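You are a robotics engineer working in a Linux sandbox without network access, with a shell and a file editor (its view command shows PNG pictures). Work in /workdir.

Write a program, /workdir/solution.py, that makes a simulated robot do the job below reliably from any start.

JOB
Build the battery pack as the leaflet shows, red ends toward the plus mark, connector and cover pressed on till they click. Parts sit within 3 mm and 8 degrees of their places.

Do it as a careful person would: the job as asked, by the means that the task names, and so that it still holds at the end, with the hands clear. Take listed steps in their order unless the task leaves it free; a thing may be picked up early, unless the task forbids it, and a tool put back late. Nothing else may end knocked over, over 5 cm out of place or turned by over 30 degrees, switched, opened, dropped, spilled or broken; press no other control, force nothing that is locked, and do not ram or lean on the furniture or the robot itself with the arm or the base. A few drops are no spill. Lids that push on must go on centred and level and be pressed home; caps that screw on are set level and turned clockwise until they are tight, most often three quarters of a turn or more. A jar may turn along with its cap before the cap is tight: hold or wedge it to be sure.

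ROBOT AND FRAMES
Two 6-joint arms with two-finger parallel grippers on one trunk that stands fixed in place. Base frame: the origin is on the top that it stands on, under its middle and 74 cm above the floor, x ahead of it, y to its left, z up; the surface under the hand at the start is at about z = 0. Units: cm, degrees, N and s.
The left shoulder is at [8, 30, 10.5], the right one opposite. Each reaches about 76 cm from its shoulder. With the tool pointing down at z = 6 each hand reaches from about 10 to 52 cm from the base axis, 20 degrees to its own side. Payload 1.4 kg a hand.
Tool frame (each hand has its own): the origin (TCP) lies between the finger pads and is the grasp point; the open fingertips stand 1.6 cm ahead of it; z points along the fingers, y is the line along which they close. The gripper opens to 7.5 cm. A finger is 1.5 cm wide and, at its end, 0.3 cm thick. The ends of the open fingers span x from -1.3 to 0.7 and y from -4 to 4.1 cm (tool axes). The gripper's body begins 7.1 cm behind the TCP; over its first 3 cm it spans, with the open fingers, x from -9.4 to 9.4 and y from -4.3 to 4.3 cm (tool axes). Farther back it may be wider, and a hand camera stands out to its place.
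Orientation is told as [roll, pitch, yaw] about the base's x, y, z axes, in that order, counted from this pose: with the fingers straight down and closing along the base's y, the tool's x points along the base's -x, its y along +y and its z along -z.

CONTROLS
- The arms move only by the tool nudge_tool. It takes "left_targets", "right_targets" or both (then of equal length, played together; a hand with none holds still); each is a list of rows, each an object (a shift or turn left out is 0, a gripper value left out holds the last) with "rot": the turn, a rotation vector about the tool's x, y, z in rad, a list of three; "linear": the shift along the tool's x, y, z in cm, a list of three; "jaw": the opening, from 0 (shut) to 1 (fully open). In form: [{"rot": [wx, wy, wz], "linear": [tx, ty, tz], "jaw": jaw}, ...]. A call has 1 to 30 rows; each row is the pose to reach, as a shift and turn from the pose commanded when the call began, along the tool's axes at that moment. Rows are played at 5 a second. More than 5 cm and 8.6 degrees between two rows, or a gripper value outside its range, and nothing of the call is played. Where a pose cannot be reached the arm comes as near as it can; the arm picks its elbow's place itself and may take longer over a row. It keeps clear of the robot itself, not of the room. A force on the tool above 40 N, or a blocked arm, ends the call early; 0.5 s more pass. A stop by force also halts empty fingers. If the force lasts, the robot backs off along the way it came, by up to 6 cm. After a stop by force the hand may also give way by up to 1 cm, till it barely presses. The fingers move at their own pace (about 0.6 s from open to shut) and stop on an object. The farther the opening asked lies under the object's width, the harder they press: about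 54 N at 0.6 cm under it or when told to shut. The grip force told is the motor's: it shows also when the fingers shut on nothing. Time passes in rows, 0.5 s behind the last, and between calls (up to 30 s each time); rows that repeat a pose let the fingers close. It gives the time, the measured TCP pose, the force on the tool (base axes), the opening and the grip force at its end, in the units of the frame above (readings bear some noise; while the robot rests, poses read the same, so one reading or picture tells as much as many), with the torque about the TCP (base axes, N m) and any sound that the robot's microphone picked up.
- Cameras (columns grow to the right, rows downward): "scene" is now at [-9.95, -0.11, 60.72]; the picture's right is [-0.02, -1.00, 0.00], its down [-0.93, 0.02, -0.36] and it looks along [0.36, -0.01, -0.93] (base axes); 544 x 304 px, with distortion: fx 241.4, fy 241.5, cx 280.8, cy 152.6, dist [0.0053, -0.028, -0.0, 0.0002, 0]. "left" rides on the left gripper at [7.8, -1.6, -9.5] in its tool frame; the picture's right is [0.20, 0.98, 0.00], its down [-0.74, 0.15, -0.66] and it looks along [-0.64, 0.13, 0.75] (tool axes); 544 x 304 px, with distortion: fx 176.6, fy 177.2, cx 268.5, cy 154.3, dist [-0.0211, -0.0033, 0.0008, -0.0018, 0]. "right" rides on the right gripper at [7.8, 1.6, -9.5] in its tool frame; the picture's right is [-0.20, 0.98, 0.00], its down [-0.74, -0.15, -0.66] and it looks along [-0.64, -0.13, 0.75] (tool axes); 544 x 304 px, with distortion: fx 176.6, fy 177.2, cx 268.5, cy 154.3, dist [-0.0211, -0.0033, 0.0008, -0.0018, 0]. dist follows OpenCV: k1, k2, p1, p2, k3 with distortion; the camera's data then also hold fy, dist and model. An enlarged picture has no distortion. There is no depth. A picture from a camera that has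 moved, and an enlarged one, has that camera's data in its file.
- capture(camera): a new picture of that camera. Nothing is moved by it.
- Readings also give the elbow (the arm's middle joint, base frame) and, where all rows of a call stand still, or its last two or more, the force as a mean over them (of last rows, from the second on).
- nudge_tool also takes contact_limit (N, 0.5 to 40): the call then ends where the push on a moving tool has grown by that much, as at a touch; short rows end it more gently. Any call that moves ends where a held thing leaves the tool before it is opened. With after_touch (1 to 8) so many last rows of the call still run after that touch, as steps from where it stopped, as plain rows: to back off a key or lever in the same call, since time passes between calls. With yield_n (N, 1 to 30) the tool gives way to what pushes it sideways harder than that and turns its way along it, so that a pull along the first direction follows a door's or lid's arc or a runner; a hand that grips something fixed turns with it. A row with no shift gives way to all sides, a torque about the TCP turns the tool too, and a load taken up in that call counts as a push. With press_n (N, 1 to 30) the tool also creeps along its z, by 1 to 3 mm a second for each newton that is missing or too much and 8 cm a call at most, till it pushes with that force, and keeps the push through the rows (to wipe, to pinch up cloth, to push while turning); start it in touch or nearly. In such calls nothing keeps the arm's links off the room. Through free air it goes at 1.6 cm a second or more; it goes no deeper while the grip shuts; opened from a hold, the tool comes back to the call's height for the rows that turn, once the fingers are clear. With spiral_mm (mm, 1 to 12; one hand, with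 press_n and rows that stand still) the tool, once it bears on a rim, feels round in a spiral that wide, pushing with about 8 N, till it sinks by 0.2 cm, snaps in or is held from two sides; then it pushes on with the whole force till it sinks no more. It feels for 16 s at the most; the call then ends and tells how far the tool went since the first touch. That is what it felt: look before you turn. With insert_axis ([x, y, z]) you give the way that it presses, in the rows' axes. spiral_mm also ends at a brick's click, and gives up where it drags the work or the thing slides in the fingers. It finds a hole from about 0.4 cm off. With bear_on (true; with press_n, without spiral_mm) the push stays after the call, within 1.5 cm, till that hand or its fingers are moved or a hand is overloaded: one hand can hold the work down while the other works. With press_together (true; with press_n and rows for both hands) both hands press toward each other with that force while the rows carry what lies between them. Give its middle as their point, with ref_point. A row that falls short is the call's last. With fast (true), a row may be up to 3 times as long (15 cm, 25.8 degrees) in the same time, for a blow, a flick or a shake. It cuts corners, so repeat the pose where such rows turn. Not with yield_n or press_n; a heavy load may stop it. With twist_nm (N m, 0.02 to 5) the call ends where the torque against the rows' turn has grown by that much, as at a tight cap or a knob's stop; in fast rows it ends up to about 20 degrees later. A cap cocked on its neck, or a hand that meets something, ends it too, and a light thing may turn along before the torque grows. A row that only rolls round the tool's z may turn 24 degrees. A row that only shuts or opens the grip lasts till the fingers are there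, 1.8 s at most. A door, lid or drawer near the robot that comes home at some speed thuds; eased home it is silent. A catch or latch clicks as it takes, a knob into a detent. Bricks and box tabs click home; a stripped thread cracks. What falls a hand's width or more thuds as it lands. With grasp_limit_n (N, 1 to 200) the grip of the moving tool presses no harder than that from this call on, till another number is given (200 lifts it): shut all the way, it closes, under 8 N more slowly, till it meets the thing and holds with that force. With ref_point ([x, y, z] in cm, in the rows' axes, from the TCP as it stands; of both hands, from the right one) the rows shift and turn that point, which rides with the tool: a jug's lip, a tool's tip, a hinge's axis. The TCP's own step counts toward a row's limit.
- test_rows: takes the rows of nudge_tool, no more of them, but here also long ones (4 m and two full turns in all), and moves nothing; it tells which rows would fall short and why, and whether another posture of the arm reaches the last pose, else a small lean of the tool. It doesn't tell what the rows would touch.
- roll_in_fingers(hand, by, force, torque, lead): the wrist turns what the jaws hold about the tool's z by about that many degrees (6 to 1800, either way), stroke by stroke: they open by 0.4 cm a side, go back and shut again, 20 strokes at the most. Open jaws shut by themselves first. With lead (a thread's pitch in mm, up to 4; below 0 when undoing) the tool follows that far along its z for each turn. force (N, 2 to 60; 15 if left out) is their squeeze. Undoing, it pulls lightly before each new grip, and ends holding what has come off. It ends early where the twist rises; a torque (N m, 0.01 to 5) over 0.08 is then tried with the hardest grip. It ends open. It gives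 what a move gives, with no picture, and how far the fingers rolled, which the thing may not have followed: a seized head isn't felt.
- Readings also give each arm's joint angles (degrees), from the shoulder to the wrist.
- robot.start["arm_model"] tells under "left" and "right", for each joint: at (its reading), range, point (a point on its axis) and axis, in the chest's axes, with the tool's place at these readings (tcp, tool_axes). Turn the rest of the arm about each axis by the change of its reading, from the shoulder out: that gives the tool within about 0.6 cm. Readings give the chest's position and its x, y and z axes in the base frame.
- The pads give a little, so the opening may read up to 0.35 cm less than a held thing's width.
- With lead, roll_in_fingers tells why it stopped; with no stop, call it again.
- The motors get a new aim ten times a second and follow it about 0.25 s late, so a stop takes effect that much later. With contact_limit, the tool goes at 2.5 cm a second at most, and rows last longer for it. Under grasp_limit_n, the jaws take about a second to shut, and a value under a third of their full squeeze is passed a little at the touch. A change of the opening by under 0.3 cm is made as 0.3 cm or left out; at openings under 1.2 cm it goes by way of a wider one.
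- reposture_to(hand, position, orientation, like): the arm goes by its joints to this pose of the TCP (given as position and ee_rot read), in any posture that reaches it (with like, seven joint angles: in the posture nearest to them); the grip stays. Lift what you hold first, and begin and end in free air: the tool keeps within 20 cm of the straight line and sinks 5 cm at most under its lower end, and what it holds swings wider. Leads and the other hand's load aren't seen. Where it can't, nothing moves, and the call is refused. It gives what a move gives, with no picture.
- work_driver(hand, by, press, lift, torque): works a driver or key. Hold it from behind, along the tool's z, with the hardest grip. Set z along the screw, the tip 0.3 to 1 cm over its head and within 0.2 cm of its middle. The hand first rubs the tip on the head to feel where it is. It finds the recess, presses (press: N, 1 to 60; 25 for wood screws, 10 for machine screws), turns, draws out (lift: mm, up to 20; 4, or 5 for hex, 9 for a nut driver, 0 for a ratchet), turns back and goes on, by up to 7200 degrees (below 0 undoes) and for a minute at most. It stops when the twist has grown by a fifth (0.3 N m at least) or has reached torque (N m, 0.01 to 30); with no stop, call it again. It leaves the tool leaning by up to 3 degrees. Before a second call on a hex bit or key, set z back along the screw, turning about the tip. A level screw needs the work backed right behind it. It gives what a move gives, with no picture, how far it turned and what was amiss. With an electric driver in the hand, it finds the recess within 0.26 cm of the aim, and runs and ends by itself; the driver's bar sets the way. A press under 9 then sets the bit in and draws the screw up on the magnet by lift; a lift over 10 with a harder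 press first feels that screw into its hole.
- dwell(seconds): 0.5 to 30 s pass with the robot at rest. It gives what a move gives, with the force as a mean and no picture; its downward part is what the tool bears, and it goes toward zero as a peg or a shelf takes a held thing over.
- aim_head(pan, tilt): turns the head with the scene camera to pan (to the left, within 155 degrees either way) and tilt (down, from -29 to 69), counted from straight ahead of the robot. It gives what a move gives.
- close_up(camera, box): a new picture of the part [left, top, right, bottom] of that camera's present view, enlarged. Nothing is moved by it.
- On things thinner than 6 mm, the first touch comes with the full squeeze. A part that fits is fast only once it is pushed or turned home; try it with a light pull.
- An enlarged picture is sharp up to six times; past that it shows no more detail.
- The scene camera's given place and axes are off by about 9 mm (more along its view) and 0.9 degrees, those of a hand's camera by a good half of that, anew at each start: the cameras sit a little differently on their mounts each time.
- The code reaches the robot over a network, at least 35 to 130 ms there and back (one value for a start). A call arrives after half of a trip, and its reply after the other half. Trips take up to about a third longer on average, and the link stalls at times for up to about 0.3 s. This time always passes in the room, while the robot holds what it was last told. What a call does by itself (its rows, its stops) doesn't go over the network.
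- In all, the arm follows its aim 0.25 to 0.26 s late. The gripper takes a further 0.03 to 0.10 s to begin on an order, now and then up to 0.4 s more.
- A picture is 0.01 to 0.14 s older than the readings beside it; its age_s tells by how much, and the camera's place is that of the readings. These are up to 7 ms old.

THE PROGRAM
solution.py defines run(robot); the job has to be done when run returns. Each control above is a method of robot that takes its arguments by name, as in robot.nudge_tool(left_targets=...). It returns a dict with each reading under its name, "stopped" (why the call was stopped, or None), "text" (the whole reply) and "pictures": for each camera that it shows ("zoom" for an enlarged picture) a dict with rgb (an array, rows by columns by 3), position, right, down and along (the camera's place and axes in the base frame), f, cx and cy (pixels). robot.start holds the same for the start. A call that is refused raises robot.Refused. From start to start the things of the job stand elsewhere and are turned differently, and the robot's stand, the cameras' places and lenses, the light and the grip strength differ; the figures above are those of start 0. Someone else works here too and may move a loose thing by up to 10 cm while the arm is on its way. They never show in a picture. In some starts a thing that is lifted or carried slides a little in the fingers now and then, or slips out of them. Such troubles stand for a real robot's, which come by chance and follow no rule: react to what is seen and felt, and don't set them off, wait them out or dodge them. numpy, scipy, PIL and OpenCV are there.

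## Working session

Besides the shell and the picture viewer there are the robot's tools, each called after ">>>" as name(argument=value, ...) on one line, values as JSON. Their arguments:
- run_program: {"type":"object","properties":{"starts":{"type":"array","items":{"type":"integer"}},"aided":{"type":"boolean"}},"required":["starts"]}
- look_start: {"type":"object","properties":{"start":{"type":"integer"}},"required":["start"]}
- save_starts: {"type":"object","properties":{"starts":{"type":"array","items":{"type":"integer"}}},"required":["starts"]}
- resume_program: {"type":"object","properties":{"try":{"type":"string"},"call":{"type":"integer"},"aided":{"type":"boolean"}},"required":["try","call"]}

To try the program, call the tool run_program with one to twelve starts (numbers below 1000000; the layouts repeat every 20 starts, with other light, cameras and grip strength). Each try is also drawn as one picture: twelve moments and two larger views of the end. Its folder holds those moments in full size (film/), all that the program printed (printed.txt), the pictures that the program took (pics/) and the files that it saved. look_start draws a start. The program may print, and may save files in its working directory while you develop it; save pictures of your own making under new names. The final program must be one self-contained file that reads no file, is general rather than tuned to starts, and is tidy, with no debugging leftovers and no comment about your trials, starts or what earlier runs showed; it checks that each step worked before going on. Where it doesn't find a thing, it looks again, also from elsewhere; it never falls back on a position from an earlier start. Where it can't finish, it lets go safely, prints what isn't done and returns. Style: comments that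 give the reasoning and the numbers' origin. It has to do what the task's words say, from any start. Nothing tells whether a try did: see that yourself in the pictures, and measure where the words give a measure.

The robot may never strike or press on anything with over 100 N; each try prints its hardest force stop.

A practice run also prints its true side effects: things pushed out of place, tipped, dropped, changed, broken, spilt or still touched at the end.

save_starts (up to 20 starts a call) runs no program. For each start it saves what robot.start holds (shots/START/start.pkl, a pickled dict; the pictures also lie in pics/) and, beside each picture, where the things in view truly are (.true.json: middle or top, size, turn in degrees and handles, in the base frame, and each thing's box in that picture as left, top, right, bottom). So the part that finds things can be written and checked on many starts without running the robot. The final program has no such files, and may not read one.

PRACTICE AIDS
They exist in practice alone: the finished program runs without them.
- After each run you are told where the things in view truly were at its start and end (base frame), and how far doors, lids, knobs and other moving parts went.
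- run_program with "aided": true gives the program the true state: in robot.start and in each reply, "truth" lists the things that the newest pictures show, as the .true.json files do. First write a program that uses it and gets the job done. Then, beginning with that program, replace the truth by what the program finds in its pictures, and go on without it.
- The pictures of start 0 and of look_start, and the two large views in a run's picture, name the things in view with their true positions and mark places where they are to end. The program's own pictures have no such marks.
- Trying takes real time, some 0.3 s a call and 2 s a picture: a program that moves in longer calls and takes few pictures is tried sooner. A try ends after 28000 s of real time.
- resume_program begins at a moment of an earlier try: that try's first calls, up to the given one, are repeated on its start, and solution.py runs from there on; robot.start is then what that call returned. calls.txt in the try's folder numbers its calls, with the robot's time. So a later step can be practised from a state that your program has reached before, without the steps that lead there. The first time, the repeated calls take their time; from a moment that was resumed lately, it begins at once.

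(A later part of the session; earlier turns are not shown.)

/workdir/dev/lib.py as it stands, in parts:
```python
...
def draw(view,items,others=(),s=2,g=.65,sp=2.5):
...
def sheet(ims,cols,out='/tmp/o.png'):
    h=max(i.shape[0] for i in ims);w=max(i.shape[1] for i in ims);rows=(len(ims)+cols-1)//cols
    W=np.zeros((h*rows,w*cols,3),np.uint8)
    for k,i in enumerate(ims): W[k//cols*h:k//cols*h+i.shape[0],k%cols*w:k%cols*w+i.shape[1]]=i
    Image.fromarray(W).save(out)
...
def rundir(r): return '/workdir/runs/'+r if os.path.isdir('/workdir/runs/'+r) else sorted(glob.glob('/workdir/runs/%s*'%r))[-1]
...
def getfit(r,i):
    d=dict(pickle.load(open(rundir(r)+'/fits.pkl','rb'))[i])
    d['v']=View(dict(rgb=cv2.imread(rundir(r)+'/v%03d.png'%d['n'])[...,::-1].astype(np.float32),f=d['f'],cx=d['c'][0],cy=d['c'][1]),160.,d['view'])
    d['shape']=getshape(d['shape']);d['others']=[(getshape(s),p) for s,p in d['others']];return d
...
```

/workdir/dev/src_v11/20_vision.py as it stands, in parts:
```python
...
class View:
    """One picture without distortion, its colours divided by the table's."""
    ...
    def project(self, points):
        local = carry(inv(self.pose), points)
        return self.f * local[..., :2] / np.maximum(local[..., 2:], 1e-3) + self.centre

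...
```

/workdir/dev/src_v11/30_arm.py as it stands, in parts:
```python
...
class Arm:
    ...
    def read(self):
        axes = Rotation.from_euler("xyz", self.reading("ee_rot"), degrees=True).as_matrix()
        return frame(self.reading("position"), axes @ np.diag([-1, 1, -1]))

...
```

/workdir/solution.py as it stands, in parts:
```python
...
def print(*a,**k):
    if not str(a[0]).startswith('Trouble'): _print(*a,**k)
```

>>> run_program(starts=[8047,8044,8051,8045,8054,8042], aided=true)

```text
start 8047: the program ran to its end; ended at 879 s after 504 calls; force stops 0; side effects: none; picture: runs/072_start8047/film.png
truly, at the start (base frame, cm): battery cell middle [25.9, 12.5, 1.5], turned 90.0 degrees; battery cell middle [25.9, 7.9, 1.5], turned 90.0 degrees; battery cell middle [25.9, 3.3, 1.5], turned 90.0 degrees; battery cell middle [25.9, -1.3, 1.5], turned 90.0 degrees; battery cell middle [25.9, -5.9, 1.5], turned 90.0 degrees; battery cell middle [25.9, -10.5, 1.5], turned 90.0 degrees; blue contact plate middle [25.9, -26.9, 1.4], turned -90.0 degrees; white contact plate middle [25.9, -16.5, 1.4], turned -90.0 degrees; white contact plate middle [25.9, -32.1, 1.4], turned -90.0 degrees; red contact plate middle [25.9, -21.7, 1.4], turned -90.0 degrees; protection board middle [40.0, -38.7, 0.9], turned 41.0 degrees; battery connector middle [17.6, -11.9, 0.8], turned -51.0 degrees; battery cover middle [46.9, 5.7, 0.6], turned -80.0 degrees; lid hinge middle [38.9, 31.0, 1.4], turned 0.0 degrees; lid hinge middle [38.9, 26.0, 1.4], turned 0.0 degrees; speaker middle [38.9, 37.3, 1.4], turned -90.0 degrees
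truly, at the end (base frame, cm): 
RuntimeError('stuck')

start 8044: the program ran to its end; ended at 1160 s after 730 calls; force stops 0; side effects: none; picture: runs/072_start8044/film.png
truly, at the start (base frame, cm): battery cell middle [25.9, 22.5, 1.5], turned 90.0 degrees; battery cell middle [25.9, 17.9, 1.5], turned 90.0 degrees; battery cell middle [25.9, 13.3, 1.5], turned 90.0 degrees; battery cell middle [25.9, 8.7, 1.5], turned 90.0 degrees; battery cell middle [25.9, 4.1, 1.5], turned 90.0 degrees; battery cell middle [26.0, -2.7, 1.4], turned 91.0 degrees; blue contact plate middle [25.9, -16.9, 1.4], turned -90.0 degrees; white contact plate middle [25.9, -6.5, 1.4], turned -90.0 degrees; white contact plate middle [25.9, -22.1, 1.4], turned -90.0 degrees; red contact plate middle [25.9, -11.7, 1.4], turned -90.0 degrees; protection board middle [30.1, -30.4, 0.9], turned -137.0 degrees; battery connector middle [43.8, -20.3, 0.8], turned 152.0 degrees; battery cover middle [47.7, 15.3, 0.6], turned -85.0 degrees; lid hinge middle [38.9, 36.0, 1.4], turned 0.0 degrees; coin cell middle [31.4, 33.0, 1.0], turned -90.0 degrees; lid hinge middle [38.9, 41.0, 1.4], turned 0.0 degrees
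truly, at the end (base frame, cm): battery connector middle [38.3, -12.3, 2.0], turned 89.0 degrees; battery cover middle [38.3, 0.0, 2.8], turned -90.0 degrees; memory stick middle [24.6, 50.0, 1.0], turned -90.0 degrees; memory stick middle [24.6, 39.8, 1.0], turned -90.0 degrees; processor middle [31.4, 51.8, 1.0], turned 0.0 degrees; radio card middle [31.4, 45.0, 1.0], turned -90.0 degrees; port board middle [31.4, 38.5, 1.3], turned -90.0 degrees; speaker middle [38.9, 52.5, 1.4], turned -90.0 degrees; speaker middle [38.9, 47.3, 1.4], turned -90.0 degrees; coin cell middle [31.4, 33.0, 1.0], turned -90.0 degrees; lid hinge middle [38.9, 41.0, 1.4], turned 0.0 degrees; lid hinge middle [38.9, 36.0, 1.4], turned 0.0 degrees; flat battery middle [47.4, 46.0, 1.3], turned -90.0 degrees
The pack is built.

start 8051: the program ran to its end; ended at 848 s after 533 calls; force stops 0; side effects: none; picture: runs/072_start8051/film.png
truly, at the start (base frame, cm): battery cell middle [20.9, 22.5, 1.5], turned 90.0 degrees; battery cell middle [20.9, 17.9, 1.5], turned 90.0 degrees; battery cell middle [20.9, 13.3, 1.5], turned 90.0 degrees; battery cell middle [20.9, 8.7, 1.5], turned 90.0 degrees; battery cell middle [20.9, 4.1, 1.5], turned 90.0 degrees; battery cell middle [20.9, -0.5, 1.5], turned 90.0 degrees; blue contact plate middle [20.9, -16.9, 1.4], turned -90.0 degrees; white contact plate middle [20.9, -6.5, 1.4], turned -90.0 degrees; white contact plate middle [20.9, -22.1, 1.4], turned -90.0 degrees; red contact plate middle [20.9, -11.7, 1.4], turned -90.0 degrees; protection board middle [36.1, -25.2, 0.9], turned -128.0 degrees; battery connector middle [27.6, -33.5, 0.8], turned -140.0 degrees; battery cover middle [42.9, 9.9,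 0.6], turned -93.0 degrees; lid hinge middle [33.9, 36.0, 1.4], turned 0.0 degrees; lid hinge middle [33.9, 41.0, 1.4], turned 0.0 degrees; coin cell middle [26.4, 33.0, 1.0], turned -90.0 degrees
truly, at the end (base frame, cm): 
RuntimeError('stuck')

start 8045: the program ran to its end; ended at 1116 s after 723 calls; force stops 0; side effects: none; picture: runs/072_start8045/film.png
truly, at the start (base frame, cm): battery cell middle [25.9, 27.5, 1.5], turned 90.0 degrees; battery cell middle [25.9, 22.9, 1.5], turned 90.0 degrees; battery cell middle [25.9, 18.3, 1.5], turned 90.0 degrees; battery cell middle [25.9, 13.7, 1.5], turned 90.0 degrees; battery cell middle [25.9, 9.1, 1.5], turned 90.0 degrees; battery cell middle [25.5, 4.5, 1.5], turned 90.0 degrees; blue contact plate middle [25.9, -11.9, 1.4], turned -90.0 degrees; white contact plate middle [25.9, -1.5, 1.4], turned -90.0 degrees; white contact plate middle [25.9, -17.1, 1.4], turned -90.0 degrees; red contact plate middle [25.9, -6.7, 1.4], turned -90.0 degrees; protection board middle [42.7, -18.4, 0.9], turned 102.0 degrees; battery connector middle [35.9, -18.4, 0.8], turned -87.0 degrees; battery cover middle [47.6, 18.2, 0.6], turned -85.0 degrees; lid hinge middle [38.9, 41.0, 1.4], turned 0.0 degrees; coin cell middle [31.4, 38.0, 1.0], turned -90.0 degrees; port board middle [31.4, 43.5, 1.3], turned -90.0 degrees
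truly, at the end (base frame, cm): battery cell middle [36.7, 5.0, 2.1], turned 0.0 degrees; battery connector middle [38.3, -7.3, 2.0], turned -90.0 degrees; battery cover middle [38.3, 5.0, 2.8], turned -90.0 degrees; memory stick middle [24.6, 55.0, 1.0], turned -90.0 degrees; memory stick middle [24.6, 44.8, 1.0], turned -90.0 degrees; radio card middle [31.4, 50.0, 1.0], turned -90.0 degrees; processor middle [31.4, 56.8, 1.0], turned 0.0 degrees; port board middle [31.4, 43.5, 1.3], turned -90.0 degrees; coin cell middle [31.4, 38.0, 1.0], turned -90.0 degrees; speaker middle [38.9, 52.3, 1.4], turned -90.0 degrees; lid hinge middle [38.9, 46.0, 1.4], turned 0.0 degrees; speaker middle [38.9, 57.5, 1.4], turned -90.0 degrees; lid hinge middle [38.9, 41.0, 1.4], turned 0.0 degrees; flat battery middle [47.4, 51.0, 1.3], turned -90.0 degrees
The pack is built.

start 8054: the program ran to its end; ended at 712 s after 589 calls; force stops 0; side effects: none; picture: runs/072_start8054/film.png
truly, at the start (base frame, cm): battery cell middle [20.9, 17.5, 1.5], turned 90.0 degrees; battery cell middle [20.9, 12.9, 1.5], turned 90.0 degrees; battery cell middle [20.9, 8.3, 1.5], turned 90.0 degrees; battery cell middle [20.9, 3.7, 1.5], turned 90.0 degrees; battery cell middle [20.9, -0.9, 1.5], turned 90.0 degrees; battery cell middle [20.9, -5.5, 1.5], turned 90.0 degrees; blue contact plate middle [20.9, -21.9, 1.4], turned -90.0 degrees; white contact plate middle [20.9, -11.5, 1.4], turned -90.0 degrees; white contact plate middle [20.9, -27.1, 1.4], turned -90.0 degrees; red contact plate middle [20.9, -16.7, 1.4], turned -90.0 degrees; protection board middle [23.0, -37.6, 0.9], turned 90.0 degrees; battery connector middle [33.6, -24.5, 0.8],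 turned 101.0 degrees; battery cover middle [41.2, 12.6, 0.6], turned -90.0 degrees; lid hinge middle [33.9, 31.0, 1.4], turned 0.0 degrees; lid hinge middle [33.9, 36.0, 1.4], turned 0.0 degrees; flat battery middle [42.4, 41.0, 1.3], turned -90.0 degrees
truly, at the end (base frame, cm): battery cell middle [20.9, 17.5, 1.5], turned 90.0 degrees; battery cell middle [20.9, 12.9, 1.5], turned 90.0 degrees; battery cell middle [20.9, 8.3, 1.5], turned 90.0 degrees; battery cell middle [20.9, 3.7, 1.5], turned 90.0 degrees; battery cell middle [20.9, -0.9, 1.5], turned 90.0 degrees; battery cell middle [20.9, -5.5, 1.5], turned 90.0 degrees; blue contact plate middle [26.0, -13.8, 2.3], turned -91.0 degrees; white contact plate middle [20.9, -11.5, 1.4], turned -90.0 degrees; white contact plate middle [20.9, -27.1, 1.4], turned -90.0 degrees; red contact plate middle [20.9, -16.7, 1.4], turned -90.0 degrees; protection board middle [35.6, -5.1, 2.1], turned -90.0 degrees; battery connector middle [33.6, -24.5, 0.8], turned 101.0 degrees; battery cover middle [41.2, 12.6, 0.6], turned -90.0 degrees; memory stick middle [19.6, 45.0, 1.0], turned -90.0 degrees; processor middle [26.4, 46.8, 1.0], turned 0.0 degrees; radio card middle [26.4, 40.0, 1.0], turned -90.0 degrees
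RuntimeError('stuck')

start 8042: the program ran to its end; ended at 875 s after 542 calls; force stops 0; side effects: none; picture: runs/072_start8042/film.png
truly, at the start (base frame, cm): battery cell middle [25.9, 27.5, 1.5], turned 90.0 degrees; battery cell middle [25.9, 22.9, 1.5], turned 90.0 degrees; battery cell middle [25.9, 18.3, 1.5], turned 90.0 degrees; battery cell middle [25.9, 13.7, 1.5], turned 90.0 degrees; battery cell middle [25.9, 9.1, 1.5], turned 90.0 degrees; battery cell middle [26.2, 2.2, 1.4], turned 90.0 degrees; blue contact plate middle [25.9, -11.9, 1.4], turned -90.0 degrees; white contact plate middle [25.9, -1.5, 1.4], turned -90.0 degrees; white contact plate middle [25.9, -17.1, 1.4], turned -90.0 degrees; red contact plate middle [25.9, -6.7, 1.4], turned -90.0 degrees; protection board middle [37.7, -15.1, 0.9], turned 0.0 degrees; battery connector middle [51.6, -5.5, 0.8], turned -139.0 degrees; battery cover middle [48.5, 14.1, 0.6], turned -82.0 degrees; lid hinge middle [38.9, 41.0, 1.4], turned 0.0 degrees; coin cell middle [31.4, 38.0, 1.0], turned -90.0 degrees; port board middle [31.4, 43.5, 1.3], turned -90.0 degrees
truly, at the end (base frame, cm): battery cell middle [25.9, 27.5, 1.5], turned 90.0 degrees; battery cell middle [25.9, 22.9, 1.5], turned 90.0 degrees; battery cell middle [25.9, 18.3, 1.5], turned 90.0 degrees; battery cell middle [25.9, 13.7, 1.5], turned 90.0 degrees; battery cell middle [25.9, 9.1, 1.5], turned 90.0 degrees; battery cell middle [26.2, 2.0, 1.4], turned 89.0 degrees; blue contact plate middle [38.0, 15.7, 2.1], turned -89.0 degrees; white contact plate middle [34.8, -22.5, 0.2], turned 179.0 degrees; white contact plate middle [37.9, 1.5, 2.1], turned -90.0 degrees; red contact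 plate middle [25.9, -6.7, 1.4], turned -90.0 degrees; protection board middle [40.7, 5.1, 2.1], turned 90.0 degrees; battery connector middle [51.6, -5.5, 0.8], turned -139.0 degrees; battery cover middle [48.5, 14.1, 0.6], turned -82.0 degrees; memory stick middle [24.6, 55.0, 1.0], turned -90.0 degrees; memory stick middle [24.6, 44.8, 1.0], turned -90.0 degrees; radio card middle [31.4, 50.0, 1.0], turned -90.0 degrees
RuntimeError('stuck')
```

```bash
cd /workdir && cp dev/final_a.py solution.py; for s in 8047 8051 8054 8042; do echo == $s; python3 - $s <<'E'
import sys,re
L=[l for l in open('/workdir/runs/072_start%s/notes.txt'%sys.argv[1]) if re.search('DROP|TROUBLE|located|fetch|hand over|comb|hand_over .* q',l)]
i=max(k for k,l in enumerate(L) if 'DROP' in l)
print(sum('DROP' in l for l in L),'drops')
for l in L[i:i+16]: print(l.rstrip()[:175])
E
done; grep -c DROP runs/072_start8044/notes.txt runs/072_start8045/notes.txt
```

```text
== 8047
3 drops
[320] DROP white plate end 28 29
[322] TROUBLE the white plate has slipped out of the fingers
[338]    located [(0.89, False, -1.0, -3.6, 2.3), (0.89, False, -1.0, -3.6, 2.3), (0.89, False, -1.0, -3.6, 2.3), (0.88, False, -1.0, -3.6, 2.3)]
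[338]    fetch right 1.2 [-2.38  0.    1.46] [ 0.28 -0.   -0.96] 2.1 [-1.04 -3.56  2.27] [-0.02  0.04  1.  ]
[346]    hand over 2.0 [32.  0. 17.] [-1.    0.02  0.  ] [2.24 1.52 0.02] [ 0.96 -0.28 -0.03] [ 0.   -0.52  1.8 ] [ 0.   -0.99 -0.14]
[354]    fit564 hand_over white plate q0.41 n153 [-0.28  0.37 -0.29  3.02 -2.3  -5.76  0.02]
[365] TROUBLE the arm was stopped on its way
[366] TROUBLE the white plate has slipped out of the fingers
[381]    located []
[414] TROUBLE the fingers didn't close on the white plate
[428]    located [(0.68, False, -5.7, -20.4, 0.1), (0.67, False, -5.7, -20.4, 0.1), (0.65, False, -5.7, -20.4, 0.1), (0.65, False, -5.7, -20.4, 0.0)]
[428]    fetch right 1.2 [ 1.35 -0.    1.46] [ 0.  0. -1.] 1.1 [ -5.67 -20.44   0.08] [0.04 0.03 1.  ]
[436]    hand over 1.4 [24.  0. 12.] [-0.86  0.52  0.  ] [-1.07  1.36 -0.03] [ 1.   -0.   -0.02] [0.   0.07 1.88] [0.   0.99 0.14]
[445]    fit789 hand_over white plate q0.43 n47 [ 0.52 -0.05 -0.87  0.3  -1.2  -0.88  0.01]
[457] TROUBLE the fingers didn't close on the white plate
[479]    located [(0.23, True, 4.3, -9.1, 1.3), (0.23, True, 4.3, -9.1, 1.3), (0.09, True, 5.4, -11.3, 0.2), (0.09, True, 5.4, -11.3, 0.2)]
== 8051
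4 drops
[433] DROP red plate end 8 9
[435] TROUBLE the red plate has slipped out of the fingers
[449]    located [(0.6, False, 1.9, -8.5, 2.3), (0.59, False, 1.9, -8.5, 2.3), (0.57, False, 1.9, -8.5, 2.3), (0.56, False, 1.9, -8.5, 2.3)]
[449]    fetch right 1.2 [ 1.13 -0.    1.47] [ 0.14 -0.   -0.99] 2.2 [ 1.92 -8.53  2.28] [-0.21  0.1   0.97]
[458] TROUBLE the fingers didn't close on the red plate
[472]    located [(0.55, False, 1.8, -8.4, 2.2), (0.55, False, 1.8, -8.4, 2.2), (0.54, False, 1.9, -8.4, 2.1), (0.54, False, 1.9, -8.4, 2.1)]
[472]    fetch left 1.2 [-2.17  0.    1.47] [ 0.14 -0.   -0.99] 1.1 [ 1.85 -8.41  2.19] [-0.09  0.01  1.  ]
[484] TROUBLE the red plate is held back by something
[500]    located [(0.49, False, 0.7, -8.2, 1.3), (0.48, False, 0.7, -8.2, 1.3), (0.47, False, 0.7, -8.2, 1.2), (0.46, False, 0.7, -8.2, 1.2)]
[500]    fetch right 1.2 [1.95 0.   1.46] [ 0.  0. -1.] 4.6 [ 0.72 -8.24  1.31] [-0.02  0.01  1.  ]
[507] TROUBLE the fingers didn't close on the red plate
[521]    located [(0.57, False, 0.7, -8.3, 1.4), (0.57, False, 0.7, -8.3, 1.4), (0.57, False, 0.7, -8.3, 1.4), (0.56, False, 0.7, -8.3, 1.4)]
[521]    fetch right 1.2 [ 0.   -0.52  1.47] [-0.    0.14 -0.99] 6.4 [ 0.7  -8.27  1.42] [0.01 0.01 1.  ]
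[528] TROUBLE the fingers didn't close on the red plate
== 8054
1 drops
[106] DROP blue plate mid 8 24
[108] TROUBLE the blue plate has slipped out of the fingers
[122]    located [(0.1, True, -4.3, 6.5, 3.6), (0.09, True, -4.3, 6.5, 3.6)]
[134]    located []
[148] comb t=292
[168] TROUBLE the blue plate isn't where it was
[183] comb t=338
[233] TROUBLE the blue plate isn't where it was
[248] comb t=415
[311] TROUBLE no blue plate is to be seen
[325]    located []
[339] comb t=531
[402] TROUBLE no blue plate is to be seen
[416]    located []
[430] comb t=668
[493] TROUBLE no blue plate is to be seen
== 8042
3 drops
[301] DROP white plate mid 4 7
[303] TROUBLE the white plate has slipped out of the fingers
[317]    located [(0.29, False, -11.4, -0.0, 1.4), (0.29, False, -11.4, -0.0, 1.4), (0.28, False, -11.4, 0.0, 0.9), (0.28, False, -11.4, 0.0, 1.0)]
[329]    located [(0.67, False, -11.4, -0.0, 0.7), (0.67, False, -11.4, -0.0, 0.7), (0.67, False, -11.4, -0.0, 0.7), (0.66, False, -11.4, -0.0, 0.7)]
[329]    fetch left 1.2 [1.72 0.   1.56] [ 0.14  0.   -0.99] 3.7 [-11.41  -0.05   0.72] [-0.04  0.01  1.  ]
[337]    hand over 2.0 [24. -0. 17.] [ 1.   -0.01 -0.  ] [-1.63  1.78 -0.02] [-0.99  0.14  0.  ] [ 0.   -0.52  1.8 ] [ 0.   -0.99 -0.14]
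[346]    fit835 hand_over white plate q0.58 n144 [-0.03  0.58  0.24 14.74  1.5   5.8  -0.08]
[389] TROUBLE the fingers didn't close on the white plate
[403]    located [(0.59, False, -26.4, 2.2, -0.1), (0.58, False, -26.4, 2.2, -0.1), (0.58, False, -26.4, 2.2, -0.1), (0.57, False, -26.4, 2.2, -0.1)]
[403]    fetch right 1.2 [-1.35  0.    1.46] [ 0.  0. -1.] 0.1 [-26.39   2.17  -0.1 ] [-0.01  0.01  1.  ]
[411]    hand over 1.3 [32.  0. 17.] [-1.    0.01  0.  ] [-1.32  2.24 -0.02] [ 1.   -0.01  0.  ] [ 0.   -0.52  1.8 ] [ 0.   -0.99 -0.14]
[421]    fit960 hand_over white plate q0.76 n128 [-0.13 -0.7   0.81  1.68 -1.26 -0.45 -0.01]
[434] TROUBLE the fingers didn't close on the white plate
[456]    located [(0.26, True, 7.6, 11.7, 3.0), (0.24, True, 7.9, 11.9, 2.9)]
[469]    located [(0.43, True, 16.6, 15.7, 0.2), (0.42, True, 16.6, 15.7, 0.2), (0.42, True, 16.6, 15.7, 0.2), (0.42, True, 16.6, 15.7, 0.2)]
[495] TROUBLE the fingers didn't close on the white plate
runs/072_start8044/notes.txt:4
runs/072_start8045/notes.txt:3
```

```bash
cd /workdir && grep -n -A14 "def getfit\|def overlay\|def show" dev/lib.py | cut -c1-230 | head -60
```

```text
42:def show(im,g=.8,top=1.35): return (np.clip(im/top,0,1)**g*255).astype(np.uint8)
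43-_S={}
44-def sv(i):
45-    if not _S: _S.update(pickle.load(open('/workdir/dev/surveys.pkl','rb')))
46-    im,f,c,P,tr=_S[i];return View(dict(rgb=im.astype(np.float32),f=f,cx=c[0],cy=c[1]),1.,P),list({(t['name'],round(t['centre'][1])):t for t in tr}.values())
47-def note(*a): print(*a)
48-def rundir(r): return '/workdir/runs/'+r if os.path.isdir('/workdir/runs/'+r) else sorted(glob.glob('/workdir/runs/%s*'%r))[-1]
49-def getshape(s):
50-    if isinstance(s,str): return JIG if s=='jig' else [k.forms[-(s[:2]=='ly')] for k in (BOARD,CELL,CONNECTOR,COVER,*PLATES.values()) if s.endswith(k.name)][0].shape
51-    return Shape([Solid(c,col,radius=r,plain=True) for c,col,r in s])
52:def getfit(r,i):
53-    d=dict(pickle.load(open(rundir(r)+'/fits.pkl','rb'))[i])
54-    d['v']=View(dict(rgb=cv2.imread(rundir(r)+'/v%03d.png'%d['n'])[...,::-1].astype(np.float32),f=d['f'],cx=d['c'][0],cy=d['c'][1]),160.,d['view'])
55-    d['shape']=getshape(d['shape']);d['others']=[(getshape(s),p) for s,p in d['others']];return d
56:def overlay(r,i,size=(640,400),pad=25,whole=False):
57-    d=getfit(r,i);v=d['v'];u=v.project(carry(d['pose'],d['shape'].box))
58-    lo=np.clip(u.min(0)-pad,0,v.size-40);hi=np.clip(u.max(0)+pad,lo+40,v.size)
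59-    if whole: lo,hi=np.zeros(2),v.size
60-    s=float(min(np.array(size)/(hi-lo)));s=min(s,4)
61-    im=draw(v,[(d['shape'],d['pose'])],d['others'],s=s,sp=4/s)[int(lo[1]*s):int(hi[1]*s),int(lo[0]*s):int(hi[0]*s)].copy()
62-    cv2.putText(im,'%d q%.2f'%(i,d['q']),(2,12),0,.45,(255,0,0),1);return im
63-def plot(series,title,w=420,h=280,grid=None):
64-    im=np.full((h,w,3),255,np.uint8);lo=min(np.min(s) for s in series);hi=max(np.max(s) for s in series)+1e-6
65-    Yp=lambda v:(h-8-(np.asarray(v)-lo)/(hi-lo)*(h-26)).astype(int)
66-    if grid:
67-        for g in np.arange(np.ceil(lo/grid)*grid,hi,grid): im[Yp(g),::3]=170
68-    for s,c in zip(series,[(0,0,255),(255,0,0),(0,150,0)]):
69-        p=np.c_[np.linspace(4,w-4,len(s)).astype(int),Yp(s)];cv2.polylines(im,[p.astype(np.int32)],False,c,1,cv2.LINE_AA)
70-        for q in p: cv2.circle(im,tuple(q.tolist()),1,c,-1)
```

```bash
cd /workdir && cat > /tmp/ho.py <<'E'
exec(open('dev/lib.py').read())
import re
def cases(pat):
    for f in sorted(sum([glob.glob('runs/%s*/notes.txt'%p) for p in pat],[])):
        r=f.split('/')[1];L=open(f).read().split('\n')
        for i,l in enumerate(L):
            m=re.search(r'fit(\d+) hand_over',l)
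            if m:
                res='ok'
                for x in L[i+1:i+9]:
                    if 'TROUBLE' in x: res='FAIL';break
                    if 'set_down' in x: break
                yield r,int(m.group(1)),res
def both(r,i):
    d=getfit(r,i);n,f,c,p=d['more'][0]
    v2=View(dict(rgb=cv2.imread(rundir(r)+'/v%03d.png'%n)[...,::-1].astype(np.float32),f=f,cx=c[0],cy=c[1]),160.,p)
    return d,[d['v'],v2]
def crop(v,items,mid,s=1.5,w=130):
    im=draw(v,items,(),s=s,sp=3);u=v.project(mid);im=np.pad(im,((400,400),(400,400),(0,0)))
    a,b=(u*s+400).astype(int);return im[b-w:b+w,a-w:a+w].copy()
if __name__=='__main__':
    ims=[]
    for r,i,res in cases(['071','072']):
        print(r,i,res)
        if res=='FAIL':
            d,vs=both(r,i)
            for v in vs: ims.append(crop(v,[(d['shape'],d['pose'])],d['pose'][:3,3],1.2))
    sheet(ims,6)
E
OMP_NUM_THREADS=1 python3 /tmp/ho.py
```

```text
071_start8025 251 ok
071_start8025 427 ok
071_start8027 286 FAIL
071_start8027 459 FAIL
071_start8030 228 ok
071_start8034 357 ok
071_start8034 583 ok
072_start8042 835 ok
072_start8042 960 FAIL
072_start8044 756 ok
072_start8045 268 ok
072_start8045 613 ok
072_start8047 191 ok
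072_start8047 350 ok
072_start8047 564 ok
072_start8047 789 FAIL
072_start8051 229 ok
```

View /tmp/o.png

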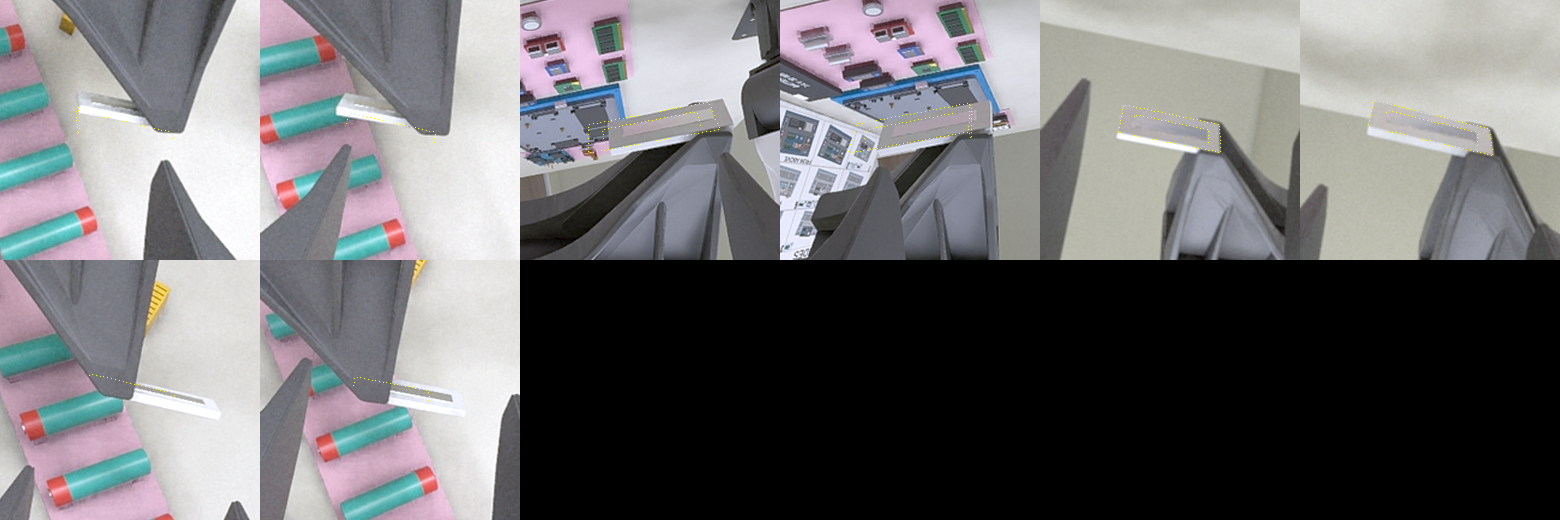

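```bash
cd /workdir && md5sum solution.py dev/final_a.py && wc -l solution.py && diff -r dev/src dev/src_v11; cat mk.sh; ls runs | tail -5
```

```text
7ca8871317f4d2771b5c221c033b63cf  solution.py
7ca8871317f4d2771b5c221c033b63cf  dev/final_a.py
2066 solution.py
diff -r dev/src/40_job.py dev/src_v11/40_job.py
123c123
<         self.phantoms = []          # parts that weren't to be had where they seemed to be
---
>         self.phantoms = []          # parts that a close look didn't find where they seemed to be
203c203
<         which any glint passes for, and where nothing was to be had before."""
---
>         which any glint passes for, and where a close look has found nothing before."""
454d453
<             self.phantoms.append(parts[p])
820c819
<             found = []
---
>             found = [(0, None, None)]
824,829c823,828
<                 shares = [s.score(kind.shape, kind.key, fit.pose[None])[1] for s in searches]
<                 merit, way = np.mean(shares) * fit.quality, norm(between(part.pose, fit.pose)[:2])
<                 if merit > .2 and self.may_rest(kind, fit.pose):
<                     found.append((merit - .01 * way, way, kind, fit.pose))      # nearer is likelier
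<             note("   located", [(round(float(m), 2), f is f.upright, *p[:3, 3].round(1).tolist()) for m, _, f, p in sorted(found, key=lambda f: -f[0])[:4]])
<             if not found:
---
>                 if self.may_rest(kind, fit.pose):
>                     shares = [s.score(kind.shape, kind.key, fit.pose[None])[1] for s in searches]
>                     found.append((np.mean(shares) * fit.quality, kind, fit.pose))
>             note("   located", [(round(float(m), 2), f is f.upright, *p[:3, 3].round(1).tolist()) for m, f, p in sorted(found[1:], key=lambda f: -f[0])[:4]])
>             merit, kind, pose = max(found, key=lambda f: f[0])
>             if merit < .2:
832,833c831,832
<             _, way, part.kind, part.pose = max(found, key=lambda f: f[0])
<             if way < 4:         # else it is looked at from nearer
---
>             before, part.kind, part.pose = part.pose, kind, pose
>             if norm(between(before, pose)[:2]) < 4:     # else it is looked at from nearer
900,901c899,900
<             for aside in (-2.5, 2.5):       # across the part, so that its long edges tell its depth
<                 taker.trim(pose @ frame(aside * Y) @ grasp @ frame(-3.5 * Z), .5)
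---
>             for aside in (-2.5, 2.5):
>                 taker.trim(pose @ grasp @ frame((0, aside, -3.5)), .5)
#!/bin/bash
cd /workdir; if [ "$1" = final ]; then cat dev/src/*.py | sed '/^ *note(/d' > solution.py; else cat dev/src/*.py dev/hooks.py $@ > solution.py; fi; python3 -m py_compile solution.py
cd /tmp; OMP_NUM_THREADS=1 python3 - <<'E'
import pickle,runpy
g=runpy.run_path('/workdir/solution.py')
if 'note' in g: g['note']('x'); g['print']('ok') if 'print' in g else 0
import builtins,dis,types
def names(c):
    for i in dis.get_instructions(c):
        if i.opname=='LOAD_GLOBAL': yield i.argval
    for k in c.co_consts:
        if isinstance(k,types.CodeType): yield from names(k)
bad={n for n in names(compile(open('/workdir/solution.py').read(),'s','exec')) if n not in g and not hasattr(builtins,n)}
if bad: print('UNDEFINED',bad)
E
072_start8044
072_start8045
072_start8047
072_start8051
072_start8054
```

```bash
cd /workdir && cat /tmp/ho.py; grep -n "def \|^class " dev/src/40_job.py
```

```text
exec(open('dev/lib.py').read())
import re
def cases(pat):
    for f in sorted(sum([glob.glob('runs/%s*/notes.txt'%p) for p in pat],[])):
        r=f.split('/')[1];L=open(f).read().split('\n')
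        for i,l in enumerate(L):
            m=re.search(r'fit(\d+) hand_over',l)
            if m:
                res='ok'
                for x in L[i+1:i+9]:
                    if 'TROUBLE' in x: res='FAIL';break
                    if 'set_down' in x: break
                yield r,int(m.group(1)),res
def both(r,i):
    d=getfit(r,i);n,f,c,p=d['more'][0]
    v2=View(dict(rgb=cv2.imread(rundir(r)+'/v%03d.png'%n)[...,::-1].astype(np.float32),f=f,cx=c[0],cy=c[1]),160.,p)
    return d,[d['v'],v2]
def crop(v,items,mid,s=1.5,w=130):
    im=draw(v,items,(),s=s,sp=3);u=v.project(mid);im=np.pad(im,((400,400),(400,400),(0,0)))
    a,b=(u*s+400).astype(int);return im[b-w:b+w,a-w:a+w].copy()
if __name__=='__main__':
    ims=[]
    for r,i,res in cases(['071','072']):
        print(r,i,res)
        if res=='FAIL':
            d,vs=both(r,i)
            for v in vs: ims.append(crop(v,[(d['shape'],d['pose'])],d['pose'][:3,3],1.2))
    sheet(ims,6)
17:class Kind:
27:    def __init__(self, name, shape, key, depth, slides, entry, proud, room=.8, catch=0, keyed=False):
53:    def span(self, grasp):
57:    def opening(self, grasp, wider=AMPLE):
60:    def raised(self, poses, height=SAFE):
66:class Part:
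67:    def __init__(self, kind, pose):
92:def things(parts):
96:def clearance(group, points, far=3.):
101:def surest(fits):
105:def around(shape, pose, margin):
111:class Job:
112:    def __init__(self, robot):
125:    def others(self, *but):
130:    def tall(self):
135:    def find_jig(self, view):
150:    def survey(self):
162:    def fit_loose(self, kind, guess, view, others, doubt=1):
169:    def fit_along(self, kind, pose, view, others, doubt=1):
176:    def identify(self, search, kind, region, others):
187:    def collect(self, view, hidden):
201:    def credible(self, kind, pose, merit):
208:    def look_round(self, arm):
211:    def known(self, kind):
214:    def taken(self, kind, pose, but=None):
219:    def comb(self, kind):
230:    def near_work(self, points):
235:    def calibrate(self, arm):
251:    def anchor(self, arm, view):
258:        def fitted(doubt, reaches):
274:    def sight_jig(self, arm, view):
277:    def touch_jig(self, arm):
298:    def meet_jig(self, arm):
330:    def sight_part(self, arm, part, view):
356:    def sight_load(self, arm, view, first=False):
371:    def still_there(self, arm, part):
378:    def look_at_tips(self, arm, kind=CELL):
385:    def efforts(self, arm, kind, grasps, poses, obstacles, wider=AMPLE):
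412:    def clear_places(self, part):
427:    def plan(self, seats):
435:        def costs(poses, obstacles):        # by pose, arm and grasp
462:    def routes(start, end):
475:    def leeway(self, hands, readings, points, robot=ROBOT):
481:    def swing(self, arm, end, gap=None):
503:    def travel(self, arm, hand, gap=None):
510:    def park(self, but=None):
517:    def rise(self, arm, height=SAFE):
529:    def step_aside(self, arm, kind, hand):
538:    def feel(self, arm, level):
550:    def sound(self, arm, part):
561:    def pick(self, arm, part, grasp):
583:    def take_hold(self, arm, part):
596:    def line_up(self, arm, pose):
612:    def work_in(self, arm, pose):
654:    def looks_seated(self, arm, part, hand):
665:    def handiest(self, part):
677:    def poise(self, part, gap):
685:    def feels_seated(self, part):
693:    def press_home(self, part):
709:    def place(self, arm, seat, pose, grasp):
718:    def check(self, seat, arm, hand):
734:    def set_down(self, arm, pose):
746:    def free_hands(self):
763:    def look_twice(self, part):
787:    def may_rest(self, kind, pose):
789:        def gap(*but):
798:    def guesses(self, part, first, second):
801:        def near(points):
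815:    def locate(self, part):
837:    def fetch(self, looker, part):
864:    def meeting(self, giver, taker):
872:        def costs(arm, grasps):
890:    def hand_over(self, giver):
917:    def retrieve(self):
937:    def advance(self):
959:    def build(self):
982:    def withdraw(self):
992:def run(robot):
```

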